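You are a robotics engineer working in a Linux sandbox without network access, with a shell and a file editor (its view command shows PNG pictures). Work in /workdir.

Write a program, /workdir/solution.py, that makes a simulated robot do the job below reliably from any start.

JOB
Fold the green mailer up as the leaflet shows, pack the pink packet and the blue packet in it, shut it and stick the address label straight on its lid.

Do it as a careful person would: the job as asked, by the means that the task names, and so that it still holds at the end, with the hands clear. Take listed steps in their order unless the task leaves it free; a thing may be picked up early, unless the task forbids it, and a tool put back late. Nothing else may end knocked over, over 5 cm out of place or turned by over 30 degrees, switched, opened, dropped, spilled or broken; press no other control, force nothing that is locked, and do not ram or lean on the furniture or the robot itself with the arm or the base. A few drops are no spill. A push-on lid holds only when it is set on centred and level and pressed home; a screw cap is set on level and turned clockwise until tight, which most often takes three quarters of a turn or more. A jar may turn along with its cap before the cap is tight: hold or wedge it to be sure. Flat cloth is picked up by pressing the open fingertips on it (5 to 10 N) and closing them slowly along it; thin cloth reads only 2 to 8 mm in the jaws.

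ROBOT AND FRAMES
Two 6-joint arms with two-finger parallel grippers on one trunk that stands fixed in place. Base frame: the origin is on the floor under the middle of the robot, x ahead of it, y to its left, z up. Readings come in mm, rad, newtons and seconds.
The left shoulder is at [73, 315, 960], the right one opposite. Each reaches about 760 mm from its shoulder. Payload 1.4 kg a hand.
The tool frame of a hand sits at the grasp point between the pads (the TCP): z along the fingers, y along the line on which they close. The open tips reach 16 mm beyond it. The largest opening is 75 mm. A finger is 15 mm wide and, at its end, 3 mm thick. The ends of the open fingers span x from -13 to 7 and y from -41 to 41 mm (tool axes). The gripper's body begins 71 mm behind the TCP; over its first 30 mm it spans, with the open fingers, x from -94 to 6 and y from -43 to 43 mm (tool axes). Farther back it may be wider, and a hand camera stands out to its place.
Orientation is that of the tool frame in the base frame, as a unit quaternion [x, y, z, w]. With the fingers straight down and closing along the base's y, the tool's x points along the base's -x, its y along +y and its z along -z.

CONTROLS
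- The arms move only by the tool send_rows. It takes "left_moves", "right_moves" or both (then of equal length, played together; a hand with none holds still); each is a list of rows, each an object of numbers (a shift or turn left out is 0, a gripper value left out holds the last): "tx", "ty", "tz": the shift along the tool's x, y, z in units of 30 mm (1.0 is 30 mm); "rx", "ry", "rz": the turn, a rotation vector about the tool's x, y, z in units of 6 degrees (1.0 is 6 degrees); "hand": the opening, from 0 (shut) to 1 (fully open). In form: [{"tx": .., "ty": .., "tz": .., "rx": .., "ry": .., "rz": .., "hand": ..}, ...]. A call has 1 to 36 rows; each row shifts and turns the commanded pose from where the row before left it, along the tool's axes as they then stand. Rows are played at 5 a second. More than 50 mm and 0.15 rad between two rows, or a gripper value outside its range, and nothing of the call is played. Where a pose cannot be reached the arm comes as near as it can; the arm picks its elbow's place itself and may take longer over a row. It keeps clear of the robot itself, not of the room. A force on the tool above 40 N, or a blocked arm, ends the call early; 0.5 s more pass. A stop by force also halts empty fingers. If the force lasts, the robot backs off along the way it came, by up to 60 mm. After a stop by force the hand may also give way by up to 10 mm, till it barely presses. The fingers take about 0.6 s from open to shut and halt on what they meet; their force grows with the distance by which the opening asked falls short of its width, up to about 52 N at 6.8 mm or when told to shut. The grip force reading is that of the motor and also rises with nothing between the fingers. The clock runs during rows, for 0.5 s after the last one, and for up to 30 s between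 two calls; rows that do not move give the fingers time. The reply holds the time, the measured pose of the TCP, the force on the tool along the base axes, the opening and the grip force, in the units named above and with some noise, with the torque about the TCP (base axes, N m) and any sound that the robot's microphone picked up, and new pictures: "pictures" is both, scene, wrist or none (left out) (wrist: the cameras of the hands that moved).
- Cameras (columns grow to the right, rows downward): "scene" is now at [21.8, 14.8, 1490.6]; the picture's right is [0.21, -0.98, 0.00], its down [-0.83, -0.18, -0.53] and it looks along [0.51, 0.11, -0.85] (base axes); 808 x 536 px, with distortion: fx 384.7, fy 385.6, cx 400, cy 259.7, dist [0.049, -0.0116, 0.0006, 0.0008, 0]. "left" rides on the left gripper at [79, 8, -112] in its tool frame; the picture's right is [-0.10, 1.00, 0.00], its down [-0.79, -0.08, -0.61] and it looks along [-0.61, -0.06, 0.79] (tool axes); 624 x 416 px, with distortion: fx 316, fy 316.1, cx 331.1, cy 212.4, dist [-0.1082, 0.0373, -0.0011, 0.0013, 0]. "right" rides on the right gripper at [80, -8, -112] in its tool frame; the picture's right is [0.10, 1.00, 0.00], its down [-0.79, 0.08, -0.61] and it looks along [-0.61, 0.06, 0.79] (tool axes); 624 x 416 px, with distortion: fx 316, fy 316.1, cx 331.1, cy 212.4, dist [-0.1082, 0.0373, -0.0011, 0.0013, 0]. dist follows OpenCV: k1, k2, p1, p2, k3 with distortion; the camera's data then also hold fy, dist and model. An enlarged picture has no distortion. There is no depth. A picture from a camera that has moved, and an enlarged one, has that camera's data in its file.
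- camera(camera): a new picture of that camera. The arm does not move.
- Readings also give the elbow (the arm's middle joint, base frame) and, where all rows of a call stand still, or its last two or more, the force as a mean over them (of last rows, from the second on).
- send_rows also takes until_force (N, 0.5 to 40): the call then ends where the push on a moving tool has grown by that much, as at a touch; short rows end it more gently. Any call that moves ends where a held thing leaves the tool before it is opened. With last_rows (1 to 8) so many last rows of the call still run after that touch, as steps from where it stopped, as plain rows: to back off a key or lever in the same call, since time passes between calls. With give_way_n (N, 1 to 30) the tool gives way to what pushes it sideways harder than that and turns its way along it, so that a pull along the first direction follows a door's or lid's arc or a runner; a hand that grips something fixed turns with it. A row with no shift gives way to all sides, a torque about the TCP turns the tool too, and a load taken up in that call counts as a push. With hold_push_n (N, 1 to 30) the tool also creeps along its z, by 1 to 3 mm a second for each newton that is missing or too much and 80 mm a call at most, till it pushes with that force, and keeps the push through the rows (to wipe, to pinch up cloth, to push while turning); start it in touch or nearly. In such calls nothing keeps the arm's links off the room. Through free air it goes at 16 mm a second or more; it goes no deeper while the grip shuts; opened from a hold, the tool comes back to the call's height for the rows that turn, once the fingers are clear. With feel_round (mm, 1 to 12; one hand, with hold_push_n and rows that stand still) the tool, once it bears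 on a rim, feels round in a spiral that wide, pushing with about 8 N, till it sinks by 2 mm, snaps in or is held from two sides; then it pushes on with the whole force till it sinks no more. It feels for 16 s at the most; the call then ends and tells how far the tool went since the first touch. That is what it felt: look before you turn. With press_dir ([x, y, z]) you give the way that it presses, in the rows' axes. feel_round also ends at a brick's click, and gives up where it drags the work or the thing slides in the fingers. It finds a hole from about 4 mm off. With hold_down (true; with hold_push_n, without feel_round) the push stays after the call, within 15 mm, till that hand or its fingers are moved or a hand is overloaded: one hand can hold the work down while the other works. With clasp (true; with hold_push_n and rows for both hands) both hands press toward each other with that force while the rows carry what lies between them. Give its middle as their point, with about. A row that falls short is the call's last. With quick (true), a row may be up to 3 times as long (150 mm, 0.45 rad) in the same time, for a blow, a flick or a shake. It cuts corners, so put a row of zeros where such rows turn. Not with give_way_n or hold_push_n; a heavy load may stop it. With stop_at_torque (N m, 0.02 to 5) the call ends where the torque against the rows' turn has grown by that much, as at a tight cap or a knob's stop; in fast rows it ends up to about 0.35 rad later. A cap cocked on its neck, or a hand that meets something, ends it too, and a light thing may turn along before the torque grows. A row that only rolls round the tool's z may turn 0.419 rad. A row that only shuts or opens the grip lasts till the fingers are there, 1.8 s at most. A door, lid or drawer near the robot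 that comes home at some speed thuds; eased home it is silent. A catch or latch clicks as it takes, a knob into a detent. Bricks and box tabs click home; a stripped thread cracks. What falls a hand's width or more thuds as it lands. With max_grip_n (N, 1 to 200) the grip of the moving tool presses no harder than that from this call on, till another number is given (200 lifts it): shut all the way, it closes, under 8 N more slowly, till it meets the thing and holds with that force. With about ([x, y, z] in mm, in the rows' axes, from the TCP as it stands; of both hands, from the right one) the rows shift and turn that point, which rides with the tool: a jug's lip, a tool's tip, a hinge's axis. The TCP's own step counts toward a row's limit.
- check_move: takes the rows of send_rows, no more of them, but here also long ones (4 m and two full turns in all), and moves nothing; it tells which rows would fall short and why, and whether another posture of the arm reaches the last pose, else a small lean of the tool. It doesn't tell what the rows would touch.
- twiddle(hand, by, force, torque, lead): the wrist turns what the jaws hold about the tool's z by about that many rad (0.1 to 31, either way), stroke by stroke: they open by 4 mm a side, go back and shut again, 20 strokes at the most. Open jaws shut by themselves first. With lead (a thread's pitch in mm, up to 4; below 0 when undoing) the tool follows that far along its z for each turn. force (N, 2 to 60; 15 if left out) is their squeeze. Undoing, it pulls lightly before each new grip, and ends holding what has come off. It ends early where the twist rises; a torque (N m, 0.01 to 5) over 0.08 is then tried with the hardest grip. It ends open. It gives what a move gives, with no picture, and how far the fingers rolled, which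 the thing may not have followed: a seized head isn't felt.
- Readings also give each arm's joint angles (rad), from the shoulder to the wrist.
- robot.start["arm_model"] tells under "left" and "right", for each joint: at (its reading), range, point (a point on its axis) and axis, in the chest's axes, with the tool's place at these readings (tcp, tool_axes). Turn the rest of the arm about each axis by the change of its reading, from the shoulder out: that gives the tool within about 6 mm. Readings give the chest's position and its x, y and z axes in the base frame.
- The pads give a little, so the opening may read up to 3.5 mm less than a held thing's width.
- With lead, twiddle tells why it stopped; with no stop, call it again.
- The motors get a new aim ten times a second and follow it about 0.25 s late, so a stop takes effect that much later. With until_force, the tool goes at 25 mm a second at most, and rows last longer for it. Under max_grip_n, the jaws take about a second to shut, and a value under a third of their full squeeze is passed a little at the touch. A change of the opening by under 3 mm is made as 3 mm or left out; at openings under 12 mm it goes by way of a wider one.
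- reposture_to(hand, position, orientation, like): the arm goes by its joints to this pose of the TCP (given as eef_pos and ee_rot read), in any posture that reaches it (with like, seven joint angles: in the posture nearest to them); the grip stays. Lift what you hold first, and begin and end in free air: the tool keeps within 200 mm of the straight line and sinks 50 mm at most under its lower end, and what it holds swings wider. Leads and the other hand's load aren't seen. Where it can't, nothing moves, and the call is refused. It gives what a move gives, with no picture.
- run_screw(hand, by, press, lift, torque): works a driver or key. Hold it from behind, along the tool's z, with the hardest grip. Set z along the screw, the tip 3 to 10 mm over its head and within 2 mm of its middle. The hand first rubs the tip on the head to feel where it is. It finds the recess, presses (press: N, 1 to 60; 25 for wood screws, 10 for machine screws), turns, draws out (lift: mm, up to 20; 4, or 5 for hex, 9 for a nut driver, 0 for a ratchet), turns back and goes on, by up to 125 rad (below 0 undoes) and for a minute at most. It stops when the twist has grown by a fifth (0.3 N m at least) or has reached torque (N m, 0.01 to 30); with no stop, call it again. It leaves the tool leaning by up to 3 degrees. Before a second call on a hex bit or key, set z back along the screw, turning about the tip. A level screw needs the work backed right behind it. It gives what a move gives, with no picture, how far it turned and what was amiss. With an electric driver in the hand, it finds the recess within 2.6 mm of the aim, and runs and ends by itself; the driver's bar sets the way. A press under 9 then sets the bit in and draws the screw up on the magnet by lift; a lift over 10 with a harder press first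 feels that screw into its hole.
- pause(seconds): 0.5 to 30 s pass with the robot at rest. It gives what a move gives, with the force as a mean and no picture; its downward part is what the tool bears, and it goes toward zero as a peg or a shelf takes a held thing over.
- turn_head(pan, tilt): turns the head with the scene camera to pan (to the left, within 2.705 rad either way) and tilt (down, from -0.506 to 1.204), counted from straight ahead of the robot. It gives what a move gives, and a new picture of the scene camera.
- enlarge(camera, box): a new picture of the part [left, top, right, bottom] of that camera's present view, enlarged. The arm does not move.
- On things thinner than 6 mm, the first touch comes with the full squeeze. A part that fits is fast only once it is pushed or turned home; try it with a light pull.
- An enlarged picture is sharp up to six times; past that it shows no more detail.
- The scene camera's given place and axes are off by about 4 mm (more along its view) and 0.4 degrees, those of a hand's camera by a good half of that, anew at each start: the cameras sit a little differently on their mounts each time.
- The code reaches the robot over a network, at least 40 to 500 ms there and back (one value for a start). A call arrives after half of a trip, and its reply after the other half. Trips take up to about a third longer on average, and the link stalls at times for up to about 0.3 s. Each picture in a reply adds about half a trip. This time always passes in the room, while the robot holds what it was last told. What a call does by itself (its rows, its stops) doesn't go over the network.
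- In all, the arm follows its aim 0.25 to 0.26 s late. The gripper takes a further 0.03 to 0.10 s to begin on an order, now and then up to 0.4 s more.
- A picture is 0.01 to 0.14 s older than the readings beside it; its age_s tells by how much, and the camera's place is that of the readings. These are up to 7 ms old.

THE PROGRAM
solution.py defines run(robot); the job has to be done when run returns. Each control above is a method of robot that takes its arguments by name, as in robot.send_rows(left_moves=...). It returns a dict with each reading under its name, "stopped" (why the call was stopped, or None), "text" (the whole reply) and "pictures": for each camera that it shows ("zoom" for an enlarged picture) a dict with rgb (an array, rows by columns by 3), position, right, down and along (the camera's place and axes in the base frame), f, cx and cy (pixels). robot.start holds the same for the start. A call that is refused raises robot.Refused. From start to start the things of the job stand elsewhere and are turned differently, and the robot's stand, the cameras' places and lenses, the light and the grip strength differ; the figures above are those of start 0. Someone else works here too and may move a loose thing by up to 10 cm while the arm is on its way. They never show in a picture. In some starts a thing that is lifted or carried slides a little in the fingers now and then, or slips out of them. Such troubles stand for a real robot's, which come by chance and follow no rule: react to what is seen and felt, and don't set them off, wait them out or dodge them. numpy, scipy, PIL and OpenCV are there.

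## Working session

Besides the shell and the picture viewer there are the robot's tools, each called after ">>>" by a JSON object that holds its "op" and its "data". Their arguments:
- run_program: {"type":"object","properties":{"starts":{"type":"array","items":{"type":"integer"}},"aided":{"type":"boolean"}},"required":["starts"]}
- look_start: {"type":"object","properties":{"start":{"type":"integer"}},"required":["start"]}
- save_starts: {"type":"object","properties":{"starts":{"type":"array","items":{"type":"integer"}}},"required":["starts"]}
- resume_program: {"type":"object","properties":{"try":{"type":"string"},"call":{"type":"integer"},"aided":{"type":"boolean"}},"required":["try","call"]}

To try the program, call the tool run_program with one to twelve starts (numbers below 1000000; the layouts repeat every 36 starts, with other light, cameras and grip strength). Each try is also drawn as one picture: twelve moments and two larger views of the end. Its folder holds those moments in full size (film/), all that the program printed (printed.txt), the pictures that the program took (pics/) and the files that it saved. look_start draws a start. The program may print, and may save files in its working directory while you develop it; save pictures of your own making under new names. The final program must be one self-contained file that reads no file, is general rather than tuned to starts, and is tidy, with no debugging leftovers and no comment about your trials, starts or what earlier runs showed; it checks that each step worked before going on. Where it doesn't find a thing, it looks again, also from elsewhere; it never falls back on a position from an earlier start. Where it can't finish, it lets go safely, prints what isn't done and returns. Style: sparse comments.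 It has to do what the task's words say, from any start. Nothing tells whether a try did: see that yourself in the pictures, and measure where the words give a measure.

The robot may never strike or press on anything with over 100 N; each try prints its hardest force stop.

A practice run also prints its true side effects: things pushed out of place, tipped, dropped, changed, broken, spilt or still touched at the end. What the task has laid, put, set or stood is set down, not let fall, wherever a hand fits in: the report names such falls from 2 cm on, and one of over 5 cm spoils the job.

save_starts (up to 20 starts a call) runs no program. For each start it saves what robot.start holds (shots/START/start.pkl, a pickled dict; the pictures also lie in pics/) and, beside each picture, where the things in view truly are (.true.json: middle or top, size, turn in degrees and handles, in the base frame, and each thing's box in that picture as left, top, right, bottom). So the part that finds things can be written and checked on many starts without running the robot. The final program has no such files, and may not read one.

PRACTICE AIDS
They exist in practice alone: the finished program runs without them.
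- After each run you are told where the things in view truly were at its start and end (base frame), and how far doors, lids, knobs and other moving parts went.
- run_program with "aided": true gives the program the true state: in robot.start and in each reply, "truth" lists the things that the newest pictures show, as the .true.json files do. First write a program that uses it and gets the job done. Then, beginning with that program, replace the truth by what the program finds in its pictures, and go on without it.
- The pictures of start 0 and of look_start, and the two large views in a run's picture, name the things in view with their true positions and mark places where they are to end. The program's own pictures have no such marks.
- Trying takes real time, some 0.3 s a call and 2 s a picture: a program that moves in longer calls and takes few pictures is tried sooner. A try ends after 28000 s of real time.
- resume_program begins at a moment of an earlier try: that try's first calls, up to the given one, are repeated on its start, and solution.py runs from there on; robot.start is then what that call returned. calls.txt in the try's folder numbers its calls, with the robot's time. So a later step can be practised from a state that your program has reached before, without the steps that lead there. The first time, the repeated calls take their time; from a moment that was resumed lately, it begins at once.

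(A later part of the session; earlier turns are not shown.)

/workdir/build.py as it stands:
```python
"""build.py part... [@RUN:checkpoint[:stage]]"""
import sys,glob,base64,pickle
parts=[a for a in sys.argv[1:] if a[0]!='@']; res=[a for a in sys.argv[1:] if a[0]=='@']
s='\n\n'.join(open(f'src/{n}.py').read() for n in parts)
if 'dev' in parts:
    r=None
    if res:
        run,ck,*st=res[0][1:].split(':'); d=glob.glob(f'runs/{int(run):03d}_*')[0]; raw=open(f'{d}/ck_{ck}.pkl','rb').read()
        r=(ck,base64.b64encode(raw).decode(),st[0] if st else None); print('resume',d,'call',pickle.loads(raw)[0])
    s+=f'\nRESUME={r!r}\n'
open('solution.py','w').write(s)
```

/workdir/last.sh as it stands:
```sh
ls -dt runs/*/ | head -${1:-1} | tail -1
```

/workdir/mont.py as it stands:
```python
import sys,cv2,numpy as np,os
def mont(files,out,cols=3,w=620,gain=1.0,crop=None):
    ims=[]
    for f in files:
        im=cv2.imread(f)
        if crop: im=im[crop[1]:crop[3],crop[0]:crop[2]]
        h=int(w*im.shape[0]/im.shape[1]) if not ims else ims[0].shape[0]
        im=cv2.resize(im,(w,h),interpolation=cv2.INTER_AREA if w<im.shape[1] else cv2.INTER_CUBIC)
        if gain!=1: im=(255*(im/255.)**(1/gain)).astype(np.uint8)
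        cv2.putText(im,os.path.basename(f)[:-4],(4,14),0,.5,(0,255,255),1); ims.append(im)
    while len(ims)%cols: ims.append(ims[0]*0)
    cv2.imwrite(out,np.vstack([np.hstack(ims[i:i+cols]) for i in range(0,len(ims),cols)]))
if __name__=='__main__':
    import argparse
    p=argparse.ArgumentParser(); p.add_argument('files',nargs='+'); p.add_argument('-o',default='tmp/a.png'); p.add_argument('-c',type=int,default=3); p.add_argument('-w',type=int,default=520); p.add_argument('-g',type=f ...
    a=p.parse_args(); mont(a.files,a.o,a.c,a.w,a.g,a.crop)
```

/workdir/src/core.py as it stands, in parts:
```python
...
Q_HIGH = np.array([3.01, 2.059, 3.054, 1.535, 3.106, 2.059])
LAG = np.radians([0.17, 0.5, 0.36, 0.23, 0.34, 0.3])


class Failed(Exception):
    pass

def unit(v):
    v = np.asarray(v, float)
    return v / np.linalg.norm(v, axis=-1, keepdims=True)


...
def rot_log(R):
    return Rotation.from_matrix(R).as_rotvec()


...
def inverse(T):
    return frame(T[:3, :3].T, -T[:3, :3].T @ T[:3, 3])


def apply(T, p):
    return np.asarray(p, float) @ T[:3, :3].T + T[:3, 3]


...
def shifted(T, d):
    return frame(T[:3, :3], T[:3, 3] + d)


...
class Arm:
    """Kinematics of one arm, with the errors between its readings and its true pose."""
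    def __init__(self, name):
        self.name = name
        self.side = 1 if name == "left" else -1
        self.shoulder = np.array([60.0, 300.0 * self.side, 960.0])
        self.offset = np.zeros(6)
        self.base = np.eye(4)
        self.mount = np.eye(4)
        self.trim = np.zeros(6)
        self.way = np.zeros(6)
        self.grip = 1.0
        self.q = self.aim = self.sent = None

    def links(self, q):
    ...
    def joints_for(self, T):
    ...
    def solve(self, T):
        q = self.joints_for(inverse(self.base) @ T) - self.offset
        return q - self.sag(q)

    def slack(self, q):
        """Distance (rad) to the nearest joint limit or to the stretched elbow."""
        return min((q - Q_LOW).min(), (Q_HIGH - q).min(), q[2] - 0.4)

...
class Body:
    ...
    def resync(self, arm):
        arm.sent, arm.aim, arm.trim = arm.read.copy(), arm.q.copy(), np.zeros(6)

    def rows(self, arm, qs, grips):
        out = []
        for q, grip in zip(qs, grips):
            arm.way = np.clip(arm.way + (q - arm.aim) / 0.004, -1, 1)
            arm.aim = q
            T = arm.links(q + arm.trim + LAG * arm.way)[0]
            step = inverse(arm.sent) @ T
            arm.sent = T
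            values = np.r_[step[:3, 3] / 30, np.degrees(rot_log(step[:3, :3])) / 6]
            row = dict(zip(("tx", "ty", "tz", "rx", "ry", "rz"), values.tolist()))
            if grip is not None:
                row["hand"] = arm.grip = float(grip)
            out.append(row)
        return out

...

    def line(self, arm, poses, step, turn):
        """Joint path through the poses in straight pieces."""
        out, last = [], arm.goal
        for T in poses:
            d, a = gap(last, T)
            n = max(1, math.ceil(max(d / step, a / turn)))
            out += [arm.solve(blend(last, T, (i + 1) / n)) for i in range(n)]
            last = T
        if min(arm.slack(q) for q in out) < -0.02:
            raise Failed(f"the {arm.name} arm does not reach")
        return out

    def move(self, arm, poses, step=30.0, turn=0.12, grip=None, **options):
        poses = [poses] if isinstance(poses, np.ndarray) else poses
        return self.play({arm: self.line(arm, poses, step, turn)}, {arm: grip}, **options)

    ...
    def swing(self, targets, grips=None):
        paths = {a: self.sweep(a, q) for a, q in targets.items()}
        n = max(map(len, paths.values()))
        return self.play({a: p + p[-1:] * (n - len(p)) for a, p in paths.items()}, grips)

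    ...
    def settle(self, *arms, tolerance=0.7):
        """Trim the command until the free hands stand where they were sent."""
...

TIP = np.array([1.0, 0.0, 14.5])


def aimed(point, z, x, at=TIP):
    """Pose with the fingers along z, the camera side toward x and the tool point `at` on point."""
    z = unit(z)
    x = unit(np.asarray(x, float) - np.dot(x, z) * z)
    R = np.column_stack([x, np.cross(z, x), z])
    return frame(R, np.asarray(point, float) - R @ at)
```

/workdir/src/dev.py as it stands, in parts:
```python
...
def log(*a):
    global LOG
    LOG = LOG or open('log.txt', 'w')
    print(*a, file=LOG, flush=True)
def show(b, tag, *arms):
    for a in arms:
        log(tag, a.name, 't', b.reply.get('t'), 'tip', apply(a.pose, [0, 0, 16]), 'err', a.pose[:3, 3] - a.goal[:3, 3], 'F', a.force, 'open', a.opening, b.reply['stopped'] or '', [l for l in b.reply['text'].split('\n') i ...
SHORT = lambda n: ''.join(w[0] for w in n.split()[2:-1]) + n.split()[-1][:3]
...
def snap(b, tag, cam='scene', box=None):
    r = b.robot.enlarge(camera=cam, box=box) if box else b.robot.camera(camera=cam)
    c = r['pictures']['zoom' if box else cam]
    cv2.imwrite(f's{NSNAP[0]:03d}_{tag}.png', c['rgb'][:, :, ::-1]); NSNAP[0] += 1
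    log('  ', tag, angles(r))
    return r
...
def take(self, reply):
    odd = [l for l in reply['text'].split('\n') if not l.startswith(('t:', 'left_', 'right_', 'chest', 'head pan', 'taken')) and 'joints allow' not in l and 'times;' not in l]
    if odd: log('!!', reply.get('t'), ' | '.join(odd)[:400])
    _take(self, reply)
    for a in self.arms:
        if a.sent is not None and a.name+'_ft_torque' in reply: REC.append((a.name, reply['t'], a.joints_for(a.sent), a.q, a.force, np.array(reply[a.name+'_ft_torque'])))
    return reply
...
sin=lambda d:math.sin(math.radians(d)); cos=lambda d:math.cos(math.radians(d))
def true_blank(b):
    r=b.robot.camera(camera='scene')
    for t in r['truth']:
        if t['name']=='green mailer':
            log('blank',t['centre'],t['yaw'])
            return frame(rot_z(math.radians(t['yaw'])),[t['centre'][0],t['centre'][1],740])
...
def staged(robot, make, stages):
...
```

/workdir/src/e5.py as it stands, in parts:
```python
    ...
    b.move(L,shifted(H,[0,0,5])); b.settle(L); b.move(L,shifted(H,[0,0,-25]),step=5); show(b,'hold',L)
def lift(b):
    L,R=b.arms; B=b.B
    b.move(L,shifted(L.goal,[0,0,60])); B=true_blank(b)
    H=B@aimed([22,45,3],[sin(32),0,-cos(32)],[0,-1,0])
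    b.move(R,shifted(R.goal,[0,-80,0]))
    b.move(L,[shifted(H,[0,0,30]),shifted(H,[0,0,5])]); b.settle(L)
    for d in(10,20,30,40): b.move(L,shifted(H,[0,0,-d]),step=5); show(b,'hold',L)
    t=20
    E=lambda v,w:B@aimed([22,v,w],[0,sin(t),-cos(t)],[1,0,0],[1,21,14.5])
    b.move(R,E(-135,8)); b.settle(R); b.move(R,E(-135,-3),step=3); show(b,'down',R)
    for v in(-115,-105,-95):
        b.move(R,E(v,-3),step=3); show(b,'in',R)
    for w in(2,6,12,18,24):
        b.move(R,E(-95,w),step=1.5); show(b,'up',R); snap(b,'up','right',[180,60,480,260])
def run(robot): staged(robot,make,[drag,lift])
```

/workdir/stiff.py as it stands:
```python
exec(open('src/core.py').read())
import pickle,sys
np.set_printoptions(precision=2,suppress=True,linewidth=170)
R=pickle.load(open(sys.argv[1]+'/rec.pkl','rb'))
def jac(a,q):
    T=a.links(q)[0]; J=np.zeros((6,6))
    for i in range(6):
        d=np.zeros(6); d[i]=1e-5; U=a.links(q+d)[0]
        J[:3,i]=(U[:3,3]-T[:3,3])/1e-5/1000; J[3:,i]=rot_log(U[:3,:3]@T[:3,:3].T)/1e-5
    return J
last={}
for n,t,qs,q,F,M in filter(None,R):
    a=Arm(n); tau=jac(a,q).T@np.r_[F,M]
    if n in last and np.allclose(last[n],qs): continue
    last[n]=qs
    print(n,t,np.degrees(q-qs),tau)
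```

```bash
cd /workdir && d=$(sh last.sh); head -30 $d/log.txt | cut -c1-120; tail -22 $d/log.txt | grep -i -E "force|mean"; sed -i 's/^for n,t,qs,q,F,M in R:/for n,t,qs,q,F,M in filter(None,R):/; s/,np.degrees(q))/)/' stiff.py; python3 stiff.py $d | head -42
```

```text
[0, 0, -8] right t 9.7 tip [ 402.6 -258.8  737.8] err [1.6 1.1 7.3] F [-1.2 -0.1  5.1] open 0.0  
[0, 0, -16] right t 11.3 tip [ 403.2 -258.8  737.1] err [ 2.2  1.1 14.5] F [-2.  -0.3  8.2] open 0.0  
[0, 0, -24] right t 13.0 tip [ 403.7 -258.7  736.8] err [ 2.7  1.2 22.3] F [-2.7 -0.5 13.2] open 0.0  
[0, 0, -32] right t 14.6 tip [ 403.5 -259.2  735.9] err [ 2.5  0.8 29.4] F [-2.8 -0.5 17.9] open 0.0  
[0, 0, -40] right t 16.3 tip [ 403.1 -259.2  734.6] err [ 2.2  0.8 36.1] F [-2.1 -0.9 22.1] open 0.0  
[15, 0, -40] right t 18.1 tip [ 405.1 -259.3  735.6] err [-9.8  0.8 37. ] F [-4.1 -0.3 19.4] open 0.0  
[-15, 0, -40] right t 20.4 tip [ 402.7 -258.5  735.2] err [16.1  1.3 36.7] F [ 0.4 -0.8 21.1] open 0.0  
[0, 0, -40] right t 22.2 tip [ 403.3 -259.6  735.2] err [ 2.6  0.4 36.7] F [-3.1 -0.1 20.9] open 0.0  
[0, 15, -40] right t 24.1 tip [ 403.1 -256.8  734.7] err [  2.4 -11.2  36.2] F [-2.3 -3.7 20.9] open 0.0  
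[0, -15, -40] right t 26.3 tip [ 403.3 -260.7  735.3] err [ 2.6 13.6 36.8] F [-1.2  2.7 18.2] open 0.0  
[0, 0, -40] right t 28.1 tip [ 403.5 -258.6  735.2] err [ 2.8  1.2 36.7] F [-3.4 -0.7 20.2] open 0.0  
[0, 0, -24] right t 30.0 tip [ 403.7 -258.5  737.1] err [ 3.   1.2 22.6] F [-0.7 -0.5 11.5] open 0.0  
[0, 0, -8] right t 31.8 tip [ 403.6 -258.9  738.5] err [2.9 0.9 8. ] F [ 1.8 -0.1  2.5] open 0.0  
[0, 0, 4] right t 33.5 tip [ 405.4 -258.5  744.8] err [4.4 1.4 2.3] F [ 2.4 -0.2 -1.2] open 0.0  
[0, 0, -8] right t 44.4 tip [ 400.6 -261.2  740.7] err [-0.9 -1.1  9.5] F [-6.3 -1.4 15.3] open 0.0  
[0, 0, -16] right t 46.1 tip [ 399.7 -261.5  738.8] err [-1.8 -1.4 15.7] F [-11.9  -1.2  29. ] open 0.0  
[0, 0, -24] right t 47.7 tip [ 398.1 -261.8  735.3] err [-3.3 -1.7 20.2] F [-15.5  -2.   35.8] open 0.0  
!! 48.7 stops so far: 1, the hardest at 43 N | stopped in row 2 (right hand): the force on the tool passed its limit at 
[0, 0, -32] right t 48.7 tip [ 399.3 -261.6  741.4] err [ 0.1 -0.7  0. ] F [-0.5 -1.2  2.5] open 0.0 stopped in row 2 (r
!! 50.2 stops so far: 2, the hardest at 44 N | stopped in row 5 (right hand): the force on the tool passed its limit at 
[0, 0, -40] right t 50.2 tip [ 396.8 -261.9  741.1] err [-0.   0.1 -0. ] F [-1.7  0.2  5.3] open 0.0 stopped in row 5 (r
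!! 52.0 stops so far: 3, the hardest at 48 N | stopped in row 5 (right hand): the force on the tool passed its limit at 
[15, 0, -40] right t 52.0 tip [ 394.4 -262.4  741.4] err [-0.1  0.7 -0. ] F [-2.2  0.2  7.3] open 0.0 stopped in row 5 (
!! 53.7 stops so far: 4, the hardest at 48 N | stopped in row 6 (right hand): the force on the tool passed its limit at 
[-15, 0, -40] right t 53.7 tip [ 392.5 -263.8  741.3] err [ 0.1 -0.4  0. ] F [-2.1  0.9  4.9] open 0.0 stopped in row 6 
!! 55.2 stops so far: 5, the hardest at 48 N | stopped in row 5 (right hand): the force on the tool passed its limit at 
[0, 0, -40] right t 55.2 tip [ 390.2 -263.4  741.1] err [-0.1  0.4 -0. ] F [-2.1  0.   4.4] open 0.0 stopped in row 5 (r
!! 56.7 stops so far: 6, the hardest at 48 N | stopped in row 5 (right hand): the force on the tool passed its limit at 
[0, 15, -40] right t 56.7 tip [ 387.9 -264.7  741.5] err [ 0.1 -0.7  0. ] F [-2.1  0.2  7.2] open 0.0 stopped in row 5 (
!! 58.1 stops so far: 7, the hardest at 48 N | stopped in row 5 (right hand): the force on the tool passed its limit at 
left_wrist_force: [0.3, -0.3, -1.0]
left_grip_force: 0.1
right_wrist_force: [0.0, -0.8, 0.9]
right_grip_force: 0.1
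left 1.8 [-0.01  0.06  0.1  -0.06  0.04  0.05] [-0.12  0.12  0.06 -0.07  0.1  -0.01]
right 1.8 [ 0.16 -0.65 -0.55  0.4   0.34  0.48] [ 0.49  0.04  0.63  0.54 -0.2   0.08]
right 2.8 [ 0.   -0.73 -0.34  0.27  0.34  0.43] [ 0.43  0.02  0.55  0.48 -0.22  0.09]
right 3.7 [ 0.21 -0.43 -0.32  0.31  0.35  0.57] [ 0.04 -0.11  0.15  0.17 -0.03  0.04]
right 4.5 [ 0.16 -0.17 -0.07 -0.05  0.12  0.31] [ 0.25  0.19 -0.04 -0.11 -0.11  0.04]
right 5.4 [ 0.13 -0.03  0.16 -0.26 -0.08  0.09] [ 0.05 -0.19 -0.3  -0.18 -0.02  0.04]
right 9.7 [ 0.12 -1.38 -0.22  0.78 -0.08  0.08] [ 0.04 -1.37 -0.27  0.48 -0.04 -0.02]
right 11.3 [ 0.11 -2.48 -0.4   1.94 -0.08  0.07] [-0.01 -2.23 -0.44  0.76 -0.04  0.01]
right 13.0 [ 0.1  -3.54 -0.76  3.42 -0.08  0.06] [-0.05 -3.68 -0.92  1.1  -0.09  0.03]
right 14.6 [ 0.1  -4.41 -1.23  5.16  0.04  0.05] [-0.05 -5.14 -1.56  1.32 -0.09  0.01]
right 16.3 [ 0.09 -5.3  -1.54  6.7   0.04  0.04] [-0.26 -6.68 -2.5   1.25 -0.05  0.04]
right 18.1 [ 0.21 -4.43 -1.42  9.48 -0.21  0.13] [ 0.07 -5.52 -1.23  1.85 -0.2   0.06]
right 20.4 [-0.27 -4.51 -2.37  5.03 -0.18 -0.72] [-0.21 -6.76 -3.42  0.49 -0.04 -0.07]
right 22.2 [-0.13 -4.9  -1.62  7.21 -0.2  -0.14] [ 0.08 -6.22 -2.02  1.4  -0.13  0.05]
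right 24.1 [-0.91 -4.95 -1.29  7.18  2.22 -1.13] [-1.16 -6.29 -2.15  1.34  0.48 -0.15]
right 26.3 [ 1.06 -3.99 -2.25  7.33 -2.49  0.98] [ 0.97 -5.74 -2.45  0.8  -0.68  0.21]
right 28.1 [-0.39 -4.49 -1.38  7.04 -0.96 -0.44] [-0.05 -5.98 -1.84  1.37 -0.13 -0.03]
right 30.0 [-0.38 -1.8  -1.3   4.45 -0.97 -0.43] [-0.11 -3.56 -1.46  0.58  0.01 -0.03]
right 31.8 [-0.36  0.42 -0.99  1.92 -0.85 -0.41] [-0.07 -1.18 -1.11 -0.33  0.01 -0.04]
right 33.5 [-0.18  0.97 -0.44  0.08 -0.56 -0.28] [-0.17 -0.06 -0.75 -0.61  0.05 -0.01]
right 34.5 [-0.03  0.94  0.37 -0.31 -0.57 -0.  ] [-0.26  0.12 -0.37 -0.4   0.11 -0.08]
right 36.8 [-0.34  0.74 -0.75  0.73 -0.38 -0.3 ] [-0.34  0.1  -0.29 -0.19  0.16 -0.07]
right 37.8 [-0.26 -0.13 -0.3  -0.36 -0.52 -0.22] [-0.45 -0.48 -0.48 -0.18  0.21 -0.07]
right 38.6 [-0.35 -0.07 -0.49 -0.26 -0.39 -0.32] [ 0.13 -0.42 -0.29 -0.13 -0.08 -0.03]
right 39.5 [-0.38 -0.01 -0.38 -0.32 -0.15 -0.29] [-0.05 -0.4  -0.3  -0.12  0.03 -0.06]
right 40.3 [-0.42  0.05 -0.2  -0.37 -0.05 -0.27] [-0.06 -0.44 -0.62 -0.27  0.04 -0.07]
right 44.4 [-0.32 -2.49 -0.47  2.33  0.06 -0.17] [-0.18 -3.46 -0.41  0.11  0.12 -0.05]
right 46.1 [-0.32 -4.16 -0.38  3.97  0.12 -0.17] [ 0.15 -6.51 -0.79  0.17  0.04 -0.07]
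right 47.7 [-0.33 -5.47 -0.44  5.8   0.11 -0.18] [ 0.03 -7.76 -0.38  0.48  0.11 -0.06]
right 48.7 [-0.11 -8.93 -0.64  9.25  0.51 -0.3 ] [-0.38 -0.6  -0.2  -0.03  0.19 -0.05]
right 50.2 [  0.29 -11.64  -0.28  12.52   1.26  -0.31] [ 0.09 -1.27 -0.37 -0.05 -0.03  0.06]
right 52.0 [  0.78 -13.2    3.37  11.9    1.48   0.49] [ 0.14 -1.72 -0.51 -0.03 -0.03  0.02]
right 53.7 [ -0.35 -11.13  -2.54  13.5    1.18  -0.88] [ 0.34 -1.07 -0.15  0.03 -0.09  0.04]
right 55.2 [  0.42 -12.61   1.89  11.72   1.54  -0.43] [ 0.05 -0.85  0.06  0.15  0.02  0.02]
right 56.7 [ -1.88 -12.94   2.22  12.4    1.42  -3.14] [ 0.14 -1.69 -0.54 -0.08  0.02 -0.01]
right 58.1 [  3.61 -12.98   0.97  15.06   3.15   2.4 ] [ 0.22 -1.55  0.06  0.26 -0.07  0.01]
right 59.6 [  0.49 -13.53   1.49  15.96   1.66  -0.94] [ 0.48 -1.65 -0.28  0.13 -0.23  0.07]
right 61.1 [ 0.33 -9.5   1.11 13.73  1.15 -0.99] [ 0.28 -1.16  0.11  0.32 -0.09 -0.  ]
right 62.9 [ 0.12 -5.66  0.91 11.76  0.98 -1.09] [-0.   -1.05  0.04  0.29  0.01 -0.01]
right 65.3 [ 0.04 -2.44  1.24  7.86  0.76 -0.91] [ 0.05 -4.13  1.29  1.71  0.07 -0.11]
right 66.3 [-0.12  0.55  1.26 -2.75 -0.03 -0.61] [ 0.09  0.15  0.01 -0.05 -0.04 -0.03]
right 68.7 [ 0.   -0.73  0.95 -2.35 -0.31  0.3 ] [ 0.47  0.24  1.22  0.87 -0.15  0.1 ]Exception ignored on flushing sys.stdout:
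BrokenPipeError: [Errno 32] Broken pipe
```

```bash
cd /workdir
python3 - <<'EOF'
s=open('/workdir/src/core.py').read()
s=s.replace('''LAG = np.radians([0.17, 0.5, 0.36, 0.23, 0.34, 0.3])
''','''LAG = np.radians([0.17, 0.5, 0.36, 0.23, 0.34, 0.3])
STIFFNESS = np.array([80.0, 80.0, 80.0, 10.0, 10.0, 10.0])
FLEX = np.radians([0.04, 0.04, 0.04, 0.33, 0.35, 0.1])
TIP = np.array([1.0, 0.0, 14.5])
''')
s=s.replace('''TIP = np.array([1.0, 0.0, 14.5])


def aimed''','''def aimed''')
s=s.replace('''    def slack(self, q):''','''    def levers(self, q, at=TIP):
        """Joint torques (N m) per newton at a tool point."""
        T, (shoulder, elbow, wrist, knuckle) = self.links(q)
        s, p = self.side, apply(T, at)
        across = np.array([s * math.sin(q[0]), math.cos(q[0]), 0])
        axes = [[0, 0, -s], across, across, across, s * unit(np.cross(across, wrist - knuckle)), -s * T[:3, 2]]
        return np.cross(axes, p - np.array([self.shoulder, shoulder, elbow, wrist, knuckle, knuckle])) / 1000

    def lean(self, q, force, at=TIP):
        """How far the command must lead the joints for the tool point to exert this force."""
        return self.levers(q, at) @ force * (1 / STIFFNESS + FLEX)

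    def exerted(self, at=TIP):
        """The force that a tool point exerts, judged by how far the joints trail their command."""
        trail = (self.joints_for(self.sent) - self.q) / LAG
        return np.linalg.lstsq(self.levers(self.q, at) / (STIFFNESS * LAG)[:, None], trail, rcond=None)[0]

    def slack(self, q):''')
s=s.replace('''        self.way = np.zeros(6)
''','''        self.way = np.zeros(6)
        self.lead = np.zeros(6)
''')
s=s.replace('''arm.sent, arm.aim, arm.trim = arm.read.copy(), arm.q.copy(), np.zeros(6)''','''arm.sent, arm.aim, arm.trim, arm.lead = arm.read.copy(), arm.q.copy(), np.zeros(6), np.zeros(6)''')
old=s[s.index('    def rows(self'):s.index('    def line(self')]
new='''    def rows(self, arm, qs, grips, leads):
        out = []
        for q, grip, lead in zip(qs, grips, leads):
            arm.way = np.clip(arm.way + (q - arm.aim) / 0.004, -1, 1)
            arm.aim, arm.lead = q, lead
            T = arm.links(q + arm.trim + LAG * arm.way + lead)[0]
            step = inverse(arm.sent) @ T
            arm.sent = T
            values = np.r_[step[:3, 3] / 30, np.degrees(rot_log(step[:3, :3])) / 6]
            row = dict(zip(("tx", "ty", "tz", "rx", "ry", "rz"), values.tolist()))
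            if grip is not None:
                row["hand"] = arm.grip = float(grip)
            out.append(row)
        return out

    def play(self, paths, grips=None, leads=None, **options):
        """Play joint paths of equal length, one per arm."""
        n = len(next(iter(paths.values())))
        grips = {a: g if np.ndim(g) else [g] * n for a, g in (grips or {}).items()}
        leads = {a: (leads or {}).get(a, [a.lead] * n) for a in paths}
        for i in range(0, n, 36):
            part = slice(i, i + 36)
            moves = {a.name + "_moves": self.rows(a, qs[part], grips.get(a, [None] * n)[part], leads[a][part])
                     for a, qs in paths.items()}
            reply = self.take(self.robot.send_rows(**moves, **options))
            if reply["stopped"] or "out of reach" in reply["text"]:
                for arm in paths:
                    self.resync(arm)
                return False
        return True

    def push(self, arm, poses, force, at=TIP, step=30.0, rows=4, grip=None):
        """Follow the poses while the force exerted at the tool point goes over to this one."""
        qs = self.line(arm, poses, step, 0.1) if poses else [arm.aim]
        qs += qs[-1:] * (rows - len(qs))
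        share = [min(1.0, (i + 1) / rows) for i in range(len(qs))]
        leads = [(1 - s) * arm.lead + s * arm.lean(q, np.asarray(force, float), at) for q, s in zip(qs, share)]
        return self.play({arm: qs}, {arm: grip}, {arm: leads})

'''
s=s.replace(old,new)
open('/workdir/src/core.py','w').write(s)
s=open('/workdir/src/dev.py').read()
s=s.replace("'F', a.force, 'open'","'F', a.force, 'X', a.exerted(), 'open'")
s=s.replace("and 'joints allow' not in l","and not ('joints allow' in l and '[0.0,' not in l and ' 0.0]' not in l and '-0.0]' not in l)")
open('/workdir/src/dev.py','w').write(s)
s=open('/workdir/src/e5.py').read()
s=s[:s.index('def lift')]+'''def lift(b):
    L,R=b.arms; B=b.B; L.lead=R.lead=np.zeros(6)
    b.move(L,shifted(L.goal,[0,0,80])); B=true_blank(b)
    H=B@aimed([22,45,3],[sin(30),0,-cos(30)],[1,0,0])
    b.move(R,shifted(R.goal,[0,-80,0]))
    b.swing({L:L.solve(shifted(H,[0,0,40]))}); b.move(L,shifted(H,[0,0,4])); b.settle(L)
    b.push(L,[H],[0,0,-12]); show(b,'hold',L)
    t=20; P=[1,21,14.5]
    E=lambda v,w:B@aimed([22,v,w],[0,sin(t),-cos(t)],[1,0,0],P)
    A=lambda a,r=54:E(-59-r*cos(a),1.5+r*sin(a))
    b.move(R,E(-135,8)); b.settle(R); b.push(R,[E(-132,0)],[0,0,-1.5],P); show(b,'down',R)
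    b.push(R,[E(-122,0)],[2,0,-1.5],P); show(b,'in',R)
    b.push(R,[E(-120,0)],[6,0,0],P); show(b,'in',R,L)
    for fz in(2,4,6):
        b.push(R,[E(-120,fz)],[6,0,fz*.5],P); show(b,'up',R); snap(b,'up','right',[180,60,480,260])
    b.push(R,[A(15)],[0,0,0],P); show(b,'up',R); snap(b,'up','right',[180,60,480,260])
    last=15
    for top,back in((45,10),(90,20),(120,30)):
        b.move(R,[A(a) for a in np.arange(last,top+1,5)],step=10); show(b,f'top{top}',R); snap(b,f'top{top}','right')
        b.move(R,[A(a) for a in np.arange(top,back-1,-10)],step=20); snap(b,f'back{top}','right'); last=back
def run(robot): staged(robot,make,[drag,lift])
'''
open('/workdir/src/e5.py','w').write(s)
exec(open('/workdir/src/core.py').read())
for n in('left','right'):
    a=Arm(n); q=np.array([.4,.5,1.7,.3,1.1,-.7]); p=apply(a.links(q)[0],TIP)
    J=np.array([(apply(a.links(q+1e-6*np.eye(6)[i])[0],TIP)-p)/1e-3 for i in range(6)]); print(np.abs(J-a.levers(q)).max())
EOF
python3 build.py core dev cal25 e5 @17:lift
```

```text
2.2142973933603205e-07
2.2142973933603205e-07
resume runs/017_start25 call 11
```

>>> {"op": "resume_program", "data": {"try": "runs/017_start25", "call": 11, "aided": true}}

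```text
start 25: the program crashed; ended at 26 s after 4 calls; force stops 0; side effects: none; picture: runs/022_start25/film.png
truly, at the start (base frame, mm): green mailer middle [390.0, -9.0, 742.0], turned -90.0 degrees; pink packet middle [367.0, 291.0, 749.0], turned -114.0 degrees; green mailer inside top [394.0, -9.0, 743.0], turned -90.0 degrees; blue packet middle [596.0, 221.0, 749.0], turned 99.0 degrees; address label middle [543.0, -362.0, 815.0], turned -86.0 degrees; green mailer right front ear middle [301.0, -120.0, 742.0], turned to -0.0 degrees (shut 90.0, open 0.0); green mailer right outer wall middle [390.0, -129.0, 742.0], turned to 0.0 degrees (shut 90.0, open 0.0); green mailer right wall top middle [390.0, -163.0, 742.0], turned to -0.0 degrees (shut 90.0, open 0.0); green mailer right inner wall middle [390.0, -198.0, 742.0], turned to -0.0 degrees (shut 90.0, open 0.0); green mailer front wall middle [300.0, -9.0, 742.0], turned to -0.0 degrees (shut 90.0, open 0.0); green mailer left front ear middle [301.0, 102.0, 742.0], turned to 0.0 degrees (shut 90.0, open 0.0); green mailer right back ear middle [479.0, -120.0, 742.0], turned to -0.0 degrees (shut 90.0, open 0.0); green mailer left wall top middle [390.0, 146.0, 742.0], turned to -0.0 degrees (shut 90.0, open 0.0); green mailer left outer wall middle [390.0, 111.0, 742.0], turned to 0.0 degrees (shut 90.0, open 0.0); green mailer left inner wall middle [390.0, 181.0, 742.0], turned to -0.0 degrees (shut 90.0, open 0.0); green mailer back wall middle [481.0, -8.0, 742.0], turned to -0.1 degrees (shut 90.0, open 0.0)
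truly, at the end (base frame, mm): green mailer middle [444.0, -14.0, 742.0], turned -90.0 degrees; pink packet middle [367.0, 291.0, 749.0], turned -114.0 degrees; green mailer inside top [448.0, -14.0, 743.0], turned -90.0 degrees; blue packet middle [596.0, 221.0, 749.0], turned 99.0 degrees; address label middle [543.0, -362.0, 815.0], turned -86.0 degrees; green mailer back wall middle [535.0, -14.0, 742.0], turned to 0.0 degrees (shut 90.0, open 0.0); green mailer right front ear middle [355.0, -125.0, 742.0], turned to 0.0 degrees (shut 90.0, open 0.0); green mailer right back ear middle [533.0, -125.0, 742.0], turned to 0.0 degrees (shut 90.0, open 0.0); green mailer right outer wall middle [444.0, -134.0, 742.0], turned to 0.0 degrees (shut 90.0, open 0.0); green mailer left back ear middle [534.0, 97.0, 742.0], turned to 0.0 degrees (shut 90.0, open 0.0); green mailer lid middle [624.0, -14.0, 741.0], turned to -0.0 degrees (shut 90.0, open 0.0); green mailer left outer wall middle [445.0, 106.0, 742.0], turned to 0.0 degrees (shut 90.0, open 0.0); green mailer right wall top middle [444.0, -169.0, 742.0], turned to -0.0 degrees (shut 90.0, open 0.0); green mailer front wall middle [354.0, -14.0, 742.0], turned to 0.1 degrees (shut 90.0, open 0.0); green mailer right inner wall middle [444.0, -203.0, 742.0], turned to 0.0 degrees (shut 90.0, open 0.0); green mailer right lid wing middle [624.0, -115.0, 742.0], turned to 0.0 degrees (shut 90.0, open 0.0)
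truly, parts that move: green mailer right front ear turns from 90 (shut) to 0 (open) degrees: -0 at the start, -0 to -0 on the way, 0 at the end; green mailer right outer wall turns from 90 (shut) to 0 (open) degrees: 0 at the start, 0 to 0 on the way, 0 at the end; green mailer right wall top turns from 90 (shut) to 0 (open) degrees: -0 at the start, -0 to -0 on the way, -0 at the end; green mailer right inner wall turns from 90 (shut) to 0 (open) degrees: -0 at the start, -0 to -0 on the way, 0 at the end; green mailer front wall turns from 90 (shut) to 0 (open) degrees: -0 at the start, -0 to 0.1 on the way, 0.1 at the end; green mailer left front ear turns from 90 (shut) to 0 (open) degrees: 0 at the start, 0 to 0 on the way, 0 at the end; green mailer right back ear turns from 90 (shut) to 0 (open) degrees: -0 at the start, -0 to -0 on the way, 0 at the end; green mailer left wall top turns from 90 (shut) to 0 (open) degrees: -0 at the start, -0 to -0 on the way, -0 at the end
Traceback (most recent call last):
  File "solution.py", line 419, in run
    def run(robot): staged(robot,make,[drag,lift])
                    ~~~~~~^^^^^^^^^^^^^^^^^^^^^^^^
  File "solution.py", line 371, in staged
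    s(b)
    ~^^^
  File "solution.py", line 404, in lift
    b.swing({L:L.solve(shifted(H,[0,0,40]))}); b.move(L,shifted(H,[0,0,4])); b.settle(L)
                                               ~~~~~~^^^^^^^^^^^^^^^^^^^^^^
  File "solution.py", line 263, in move
    return self.play({arm: self.line(arm, poses, step, turn)}, {arm: grip}, **options)
                           ~~~~~~~~~^^^^^^^^^^^^^^^^^^^^^^^^
  File "solution.py", line 258, in line
    raise Failed(f"the {arm.name} arm does not reach")
<run_path>.Failed: the left arm does not reach
```

```bash
cd /workdir && d=$(sh last.sh); cat $d/log.txt | head -c 4000; python3 mont.py $d/s0*.png -c 5 -w 330
```

```text
blank [444.0, -14.0, 742.0] -90.0
!! 26.3 left hand out of reach, approached as far as the arm can: row 18 (row 18: joint 6 at its end (1 is at the shoulder); short by 3.0 mm and 0.052 rad) | left joints allow a turn about the tool's z of: [4.189, 0.0][ WARN:0@0.013] global loadsave.cpp:275 findDecoder imread_('runs/022_start25//s0*.png'): can't open/read file: check file path/integrity
Traceback (most recent call last):
  File "/workdir/mont.py", line 16, in <module>
    a=p.parse_args(); mont(a.files,a.o,a.c,a.w,a.g,a.crop)
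                      ~~~~^^^^^^^^^^^^^^^^^^^^^^^^^^^^^^^^
  File "/workdir/mont.py", line 7, in mont
    h=int(w*im.shape[0]/im.shape[1]) if not ims else ims[0].shape[0]
            ^^^^^^^^
AttributeError: 'NoneType' object has no attribute 'shape'
```

```bash
cd /workdir && sed -i 's/H=B@aimed(\[22,45,3\],\[sin(30),0,-cos(30)\],\[1,0,0\])/H=B@aimed([45,50,3],[sin(47),0,-cos(47)],[0,-1,0])/; s/aimed(\[22,v,w\]/aimed([45,v,w]/; s/b.push(L,\[H\],\[0,0,-12\])/b.push(L,[H],[0,0,-10])/' src/e5.py && python3 build.py core dev cal25 e5 @17:lift
```

```text
resume runs/017_start25 call 11
```

>>> {"op": "resume_program", "data": {"try": "runs/017_start25", "call": 11, "aided": true}}

```text
start 25: the program ran to its end; ended at 60 s after 33 calls; force stops 0; side effects: order box is still touched; picture: runs/023_start25/film.png
truly, at the start (base frame, mm): green mailer middle [390.0, -9.0, 742.0], turned -90.0 degrees; pink packet middle [367.0, 291.0, 749.0], turned -114.0 degrees; green mailer inside top [394.0, -9.0, 743.0], turned -90.0 degrees; blue packet middle [596.0, 221.0, 749.0], turned 99.0 degrees; address label middle [543.0, -362.0, 815.0], turned -86.0 degrees; green mailer right front ear middle [301.0, -120.0, 742.0], turned to -0.0 degrees (shut 90.0, open 0.0); green mailer right outer wall middle [390.0, -129.0, 742.0], turned to 0.0 degrees (shut 90.0, open 0.0); green mailer right wall top middle [390.0, -163.0, 742.0], turned to -0.0 degrees (shut 90.0, open 0.0); green mailer right inner wall middle [390.0, -198.0, 742.0], turned to -0.0 degrees (shut 90.0, open 0.0); green mailer front wall middle [300.0, -9.0, 742.0], turned to -0.0 degrees (shut 90.0, open 0.0); green mailer left front ear middle [301.0, 102.0, 742.0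], turned to 0.0 degrees (shut 90.0, open 0.0); green mailer right back ear middle [479.0, -120.0, 742.0], turned to -0.0 degrees (shut 90.0, open 0.0); green mailer left wall top middle [390.0, 146.0, 742.0], turned to -0.0 degrees (shut 90.0, open 0.0); green mailer left outer wall middle [390.0, 111.0, 742.0], turned to 0.0 degrees (shut 90.0, open 0.0); green mailer left inner wall middle [390.0, 181.0, 742.0], turned to -0.0 degrees (shut 90.0, open 0.0); green mailer back wall middle [481.0, -8.0, 742.0], turned to -0.1 degrees (shut 90.0, open 0.0)
truly, at the end (base frame, mm): green mailer middle [453.0, -13.0, 741.0], turned -90.0 degrees; pink packet middle [367.0, 291.0, 749.0], turned -114.0 degrees; green mailer inside top [457.0, -13.0, 743.0], turned -90.0 degrees; blue packet middle [596.0, 221.0, 749.0], turned 99.0 degrees; address label middle [543.0, -362.0, 815.0], turned -86.0 degrees; green mailer back wall middle [543.0, -13.0, 742.0], turned to 0.0 degrees (shut 90.0, open 0.0); green mailer front wall middle [362.0, -12.0, 742.0], turned to -0.0 degrees (shut 90.0, open 0.0); green mailer right front ear middle [363.0, -123.0, 742.0], turned to 0.0 degrees (shut 90.0, open 0.0); green mailer right back ear middle [541.0, -124.0, 742.0], turned to 0.0 degrees (shut 90.0, open 0.0); green mailer right outer wall middle [452.0, -133.0, 742.0], turned to 0.0 degrees (shut 90.0, open 0.0); green mailer right wall top middle [452.0, -167.0, 742.0], turned to -0.0 degrees (shut 90.0, open 0.0); green mailer lid middle [632.0, -13.0, 741.0], turned to -0.0 degrees (shut 90.0, open 0.0); green mailer right lid wing middle [632.0, -114.0, 742.0], turned to 0.0 degrees (shut 90.0, open 0.0); green mailer left back ear middle [542.0, 98.0, 742.0], turned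 to 0.0 degrees (shut 90.0, open 0.0); green mailer left outer wall middle [453.0, 107.0, 742.0], turned to 0.1 degrees (shut 90.0, open 0.0); green mailer right inner wall middle [452.0, -202.0, 742.0], turned to 0.0 degrees (shut 90.0, open 0.0)
truly, parts that move: green mailer right front ear turns from 90 (shut) to 0 (open) degrees: -0 at the start, -0 to -0 on the way, 0 at the end; green mailer right outer wall turns from 90 (shut) to 0 (open) degrees: 0 at the start, 0 to 0 on the way, 0 at the end; green mailer right wall top turns from 90 (shut) to 0 (open) degrees: -0 at the start, -0 to -0 on the way, -0 at the end; green mailer right inner wall turns from 90 (shut) to 0 (open) degrees: -0 at the start, -0 to -0 on the way, 0 at the end; green mailer front wall turns from 90 (shut) to 0 (open) degrees: -0 at the start, -0 to 0.1 on the way, -0 at the end; green mailer left front ear turns from 90 (shut) to 0 (open) degrees: 0 at the start, 0 to 0 on the way, 0 at the end; green mailer right back ear turns from 90 (shut) to 0 (open) degrees: -0 at the start, -0 to -0 on the way, 0 at the end; green mailer left wall top turns from 90 (shut) to 0 (open) degrees: -0 at the start, -0 to -0 on the way, -0 at the end
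```

```bash
cd /workdir && d=$(sh last.sh); cat $d/log.txt | head -c 4000; python3 mont.py $d/s0*.png -c 5 -w 330
```

```text
blank [444.0, -14.0, 742.0] -90.0
hold left t 28.7 tip [493.4 -58.3 739.4] err [-1.7  1.7 -2.4] F [-1.3  1.1 11.5] X [-0.3 -0.2 -9.9] open 0.0  
down right t 31.7 tip [329.6 -59.  746.4] err [-2.5 -0.9  0.7] F [-2.3 -1.8  4.3] X [ 1.6  0.  -3.6] open 40.0  
in right t 33.2 tip [341.5 -58.5 746.6] err [-0.6 -0.5  0.9] F [-1.8  0.3  2.4] X [ 2.5  0.1 -1.5] open 40.0  
in right t 34.6 tip [351.1 -56.6 749.8] err [6.4 1.3 3.9] F [-5.4 -1.4  1.2] X [ 5.2 -0.  -0.4] open 40.3  
in left t 34.6 tip [499.7 -55.8 739.2] err [ 4.4  4.1 -2.5] F [2.1 0.1 9.2] X [ -0.5  -1.3 -10.2] open 0.0  
up right t 36.1 tip [377.4 -45.  765.1] err [31.3 12.5 16.5] F [ 0.5  0.9 -0.9] X [ 0.7 -0.1  0.7] open 40.0  
   up [453.0, -13.0, 742.0] -90.0 tilt 0
up right t 37.7 tip [380.5 -42.8 771.1] err [34.2 14.6 20.4] F [-0.3  0.  -1.1] X [ 0.3 -0.2  0.9] open 40.0  
   up [453.0, -13.0, 741.0] -90.0 tilt 0
up right t 39.4 tip [382.9 -42.1 776.5] err [36.4 15.2 23.7] F [-0.5  0.6 -1.2] X [ 0.5 -0.   0.4] open 40.0  
   up [453.0, -13.0, 741.0] -90.0 tilt 0
up right t 41.1 tip [357.7 -53.2 769.5] err [4.4 4.5 8.2] F [ 0.2  0.  -0.5] X [ 0.1  0.1 -1. ] open 40.0  
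   up [453.0, -13.0, 741.0] -90.0 tilt 0
top45 right t 43.3 tip [364.5 -58.6 784.8] err [-2.5 -0.6 -0.7] F [-0.1 -0.5 -1.1] X [-0.2 -0.1  0.5] open 40.0  
   top45 [453.0, -13.0, 741.0] -90.0 tilt 0
   back45 [453.0, -13.0, 741.0] -90.0 tilt 0
top90 right t 49.3 tip [403.5 -58.1 802.4] err [-1.8 -0.1  1.1] F [-1.4 -2.2  1.7] X [ 0.4 -0.2 -1.3] open 40.0  
   top90 [453.0, -13.0, 741.0] -90.0 tilt 0
   back90 [453.0, -13.0, 741.0] -90.0 tilt 0
top120 right t 56.8 tip [431.1 -57.6 795.8] err [-1.1  0.4  1.8] F [-1.5 -0.9  0.7] X [ 0.6  0.  -1.4] open 40.0  
   top120 [453.0, -13.0, 741.0] -90.0 tilt 0
   back120 [453.0, -13.0, 741.0] -90.0 tilt 0
== ck end call 44 t 59.7
```

```bash
cd /workdir && python3 - <<'EOF'
s=open('/workdir/src/e5.py').read()
s=s[:s.index('def lift')]+'''def lift(b):
    L,R=b.arms; B=b.B; L.lead=R.lead=np.zeros(6)
    b.move(L,shifted(L.goal,[0,0,80])); B=true_blank(b)
    H=B@aimed([-30,-85,3],[sin(35),0,-cos(35)],[0,-1,0])
    P=[1,-21,14.5]
    E=lambda u,w,t:B@aimed([u,-85,w],[-sin(t),0,-cos(t)],[0,-1,0],P)
    b.swing({R:R.solve(E(155,40,10))})
    b.swing({L:L.solve(shifted(H,[0,0,40]))}); b.move(L,shifted(H,[0,0,4])); b.settle(L)
    b.push(L,[H],[0,0,-10]); show(b,'hold',L)
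    for t,N in((3,2.5),(15,2.5),(3,4),(15,4),(30,3)):
        B=true_blank(b); log('trial',t,N)
        b.move(R,E(150,8,t)); b.settle(R); b.push(R,[E(148,0,t)],[0,0,-1.5],P)
        b.push(R,[E(139.5,0,t)],[0,N+1,-1.5],P); show(b,'in',R)
        b.push(R,[E(139.5,0,t)],[0,N,0],P); show(b,'in',R)
        for w in(3,6,10):
            b.push(R,[E(139.5,w,t)],[0,N,.7],P,step=1); show(b,'up',R); r=snap(b,'up','right',[180,60,480,260])
        now=[k['now'] for k in r['truth'] if 'right front ear' in k['name']]
        if now and now[0]>5: break
        b.push(R,[E(150,20,t)],[0,0,0],P)
    A=lambda a,r=45:E(85.4+r*cos(a),1.5+r*sin(a),20)
    b.push(R,[A(20)],[0,0,0],P); show(b,'up',R); snap(b,'up','right')
    last=20
    for top,back in((45,10),(90,20),(120,30),(150,30)):
        b.move(R,[A(a) for a in np.arange(last,top+1,5)],step=10); show(b,f'top{top}',R); snap(b,f'top{top}','right')
        b.move(R,[A(a) for a in np.arange(top,back-1,-10)],step=20); snap(b,f'back{top}','right'); last=back
def run(robot): staged(robot,make,[drag,lift])
'''
open('/workdir/src/e5.py','w').write(s)
EOF
python3 build.py core dev cal25 e5 @17:lift
```

```text
resume runs/017_start25 call 11
```

>>> {"op": "resume_program", "data": {"try": "runs/017_start25", "call": 11, "aided": true}}

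```text
start 25: the program ran to its end; ended at 74 s after 41 calls; force stops 0; side effects: order box front is still touched; picture: runs/024_start25/film.png
truly, at the start (base frame, mm): green mailer middle [390.0, -9.0, 742.0], turned -90.0 degrees; pink packet middle [367.0, 291.0, 749.0], turned -114.0 degrees; green mailer inside top [394.0, -9.0, 743.0], turned -90.0 degrees; blue packet middle [596.0, 221.0, 749.0], turned 99.0 degrees; address label middle [543.0, -362.0, 815.0], turned -86.0 degrees; green mailer right front ear middle [301.0, -120.0, 742.0], turned to -0.0 degrees (shut 90.0, open 0.0); green mailer right outer wall middle [390.0, -129.0, 742.0], turned to 0.0 degrees (shut 90.0, open 0.0); green mailer right wall top middle [390.0, -163.0, 742.0], turned to -0.0 degrees (shut 90.0, open 0.0); green mailer right inner wall middle [390.0, -198.0, 742.0], turned to -0.0 degrees (shut 90.0, open 0.0); green mailer front wall middle [300.0, -9.0, 742.0], turned to -0.0 degrees (shut 90.0, open 0.0); green mailer left front ear middle [301.0, 102.0, 742.0], turned to 0.0 degrees (shut 90.0, open 0.0); green mailer right back ear middle [479.0, -120.0, 742.0], turned to -0.0 degrees (shut 90.0, open 0.0); green mailer left wall top middle [390.0, 146.0, 742.0], turned to -0.0 degrees (shut 90.0, open 0.0); green mailer left outer wall middle [390.0, 111.0, 742.0], turned to 0.0 degrees (shut 90.0, open 0.0); green mailer left inner wall middle [390.0, 181.0, 742.0], turned to -0.0 degrees (shut 90.0, open 0.0); green mailer back wall middle [481.0, -8.0, 742.0], turned to -0.1 degrees (shut 90.0, open 0.0)
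truly, at the end (base frame, mm): green mailer middle [444.0, -14.0, 742.0], turned -90.0 degrees; pink packet middle [367.0, 291.0, 749.0], turned -114.0 degrees; green mailer inside top [448.0, -14.0, 743.0], turned -90.0 degrees; blue packet middle [596.0, 221.0, 749.0], turned 99.0 degrees; address label middle [543.0, -362.0, 815.0], turned -86.0 degrees; green mailer front wall middle [354.0, -14.0, 741.0], turned to -0.0 degrees (shut 90.0, open 0.0); green mailer right front ear middle [355.0, -125.0, 742.0], turned to 0.0 degrees (shut 90.0, open 0.0); green mailer left front ear middle [355.0, 98.0, 742.0], turned to 0.0 degrees (shut 90.0, open 0.0); green mailer right outer wall middle [444.0, -134.0, 742.0], turned to -0.0 degrees (shut 90.0, open 0.0); green mailer right wall top middle [444.0, -169.0, 742.0], turned to -0.0 degrees (shut 90.0, open 0.0); green mailer left outer wall middle [445.0, 106.0, 742.0], turned to 0.0 degrees (shut 90.0, open 0.0); green mailer right inner wall middle [444.0, -203.0, 742.0], turned to 0.0 degrees (shut 90.0, open 0.0); green mailer left wall top middle [445.0, 141.0, 742.0], turned to -0.0 degrees (shut 90.0, open 0.0); green mailer left inner wall middle [445.0, 175.0, 742.0], turned to 0.0 degrees (shut 90.0, open 0.0); green mailer back wall middle [535.0, -14.0, 742.0], turned to -0.0 degrees (shut 90.0, open 0.0); green mailer right back ear middle [533.0, -125.0, 742.0], turned to 0.0 degrees (shut 90.0, open 0.0)
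truly, parts that move: green mailer right front ear turns from 90 (shut) to 0 (open) degrees: -0 at the start, -0 to 6.8 on the way, 0 at the end; green mailer right outer wall turns from 90 (shut) to 0 (open) degrees: 0 at the start, 0 to 0 on the way, -0 at the end; green mailer right wall top turns from 90 (shut) to 0 (open) degrees: -0 at the start, -0 to -0 on the way, -0 at the end; green mailer right inner wall turns from 90 (shut) to 0 (open) degrees: -0 at the start, -0 to -0 on the way, 0 at the end; green mailer front wall turns from 90 (shut) to 0 (open) degrees: -0 at the start, -0 to 0.1 on the way, -0 at the end; green mailer left front ear turns from 90 (shut) to 0 (open) degrees: 0 at the start, 0 to 0 on the way, 0 at the end; green mailer right back ear turns from 90 (shut) to 0 (open) degrees: -0 at the start, -0 to -0 on the way, 0 at the end; green mailer left wall top turns from 90 (shut) to 0 (open) degrees: -0 at the start, -0 to -0 on the way, -0 at the end
```

```bash
cd /workdir && d=$(sh last.sh); cat $d/log.txt | head -c 6000; python3 mont.py $d/s0*.png -c 6 -w 280
```

```text
blank [444.0, -14.0, 742.0] -90.0
hold left t 31.5 tip [358.5  18.9 740.5] err [-1.5  3.6 -1.1] F [-0.3  1.7 12.4] X [ -0.1  -0.7 -10. ] open 0.0  
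blank [444.0, -14.0, 742.0] -90.0
trial 3 2.5
in right t 38.2 tip [ 359.8 -131.4  740.5] err [-0.3  1.   0.9] F [-1.9 -3.9  1.6] X [-0.3  3.6 -2.2] open 40.3  
in right t 39.6 tip [ 360.2 -132.3  741.2] err [0.1 0.2 1.6] F [ 0.2 -3.   0.4] X [-0.3  2.6 -1.4] open 40.3  
up right t 41.1 tip [ 360.4 -132.1  742.6] err [ 0.3  0.4 -0. ] F [ 1.  -2.1 -1.3] X [-0.2  2.1  2.2] open 40.3  
   up [444.0, -14.0, 742.0] -90.0 tilt 0 rfear=1
up right t 42.7 tip [ 360.2 -132.1  746.9] err [0.2 0.4 1.3] F [ 0.9 -1.  -1.6] X [-0.1  2.2  1.8] open 40.3  
   up [444.0, -14.0, 742.0] -90.0 tilt 0 rfear=6
up right t 44.4 tip [ 360.4 -131.9  748.9] err [ 0.3  0.5 -0.8] F [ 0.8 -1.8 -2.5] X [-0.3  1.9  3.1] open 40.0  
   up [444.0, -14.0, 742.0] -90.0 tilt 0 rfear=7
up right t 46.1 tip [ 354.8 -121.7  760.6] err [-5.1 -0.2 -2. ] F [-1.  0.  0.] X [ 0.1 -0.7  1.7] open 40.0  
   up [444.0, -14.0, 742.0] -90.0 tilt 0
top45 right t 48.1 tip [ 355.5 -113.3  777.4] err [-4.3 -2.3 -1.7] F [ 1.1 -0.4 -1.1] X [-0.   0.3 -0.2] open 40.0  
   top45 [444.0, -14.0, 742.0] -90.0 tilt 0
   back45 [444.0, -14.0, 742.0] -90.0 tilt 0
top90 right t 54.1 tip [355.9 -82.1 792.3] err [-4.  -2.9  0. ] F [-2.2 -0.8  0.5] X [-0.3  0.4 -1.2] open 40.0  
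   top90 [444.0, -14.0, 742.0] -90.0 tilt 0
   back90 [444.0, -14.0, 742.0] -90.0 tilt 0
top120 right t 61.6 tip [357.4 -58.9 787.4] err [-2.5 -2.2  1.2] F [-2.5 -0.4  1.5] X [ 0.1  1.1 -2.2] open 40.0  
   top120 [444.0, -14.0, 742.0] -90.0 tilt 0
   back120 [444.0, -14.0, 742.0] -90.0 tilt 0
top150 right t 70.4 tip [357.6 -42.7 771.3] err [-2.4 -2.5  1.5] F [-0.8 -1.2  1.2] X [-0.   0.9 -1.9] open 40.0  
   top150 [444.0, -14.0, 742.0] -90.0 tilt 0
   back150 [444.0, -14.0, 742.0] -90.0 tilt 0
== ck end call 52 t 73.8
```

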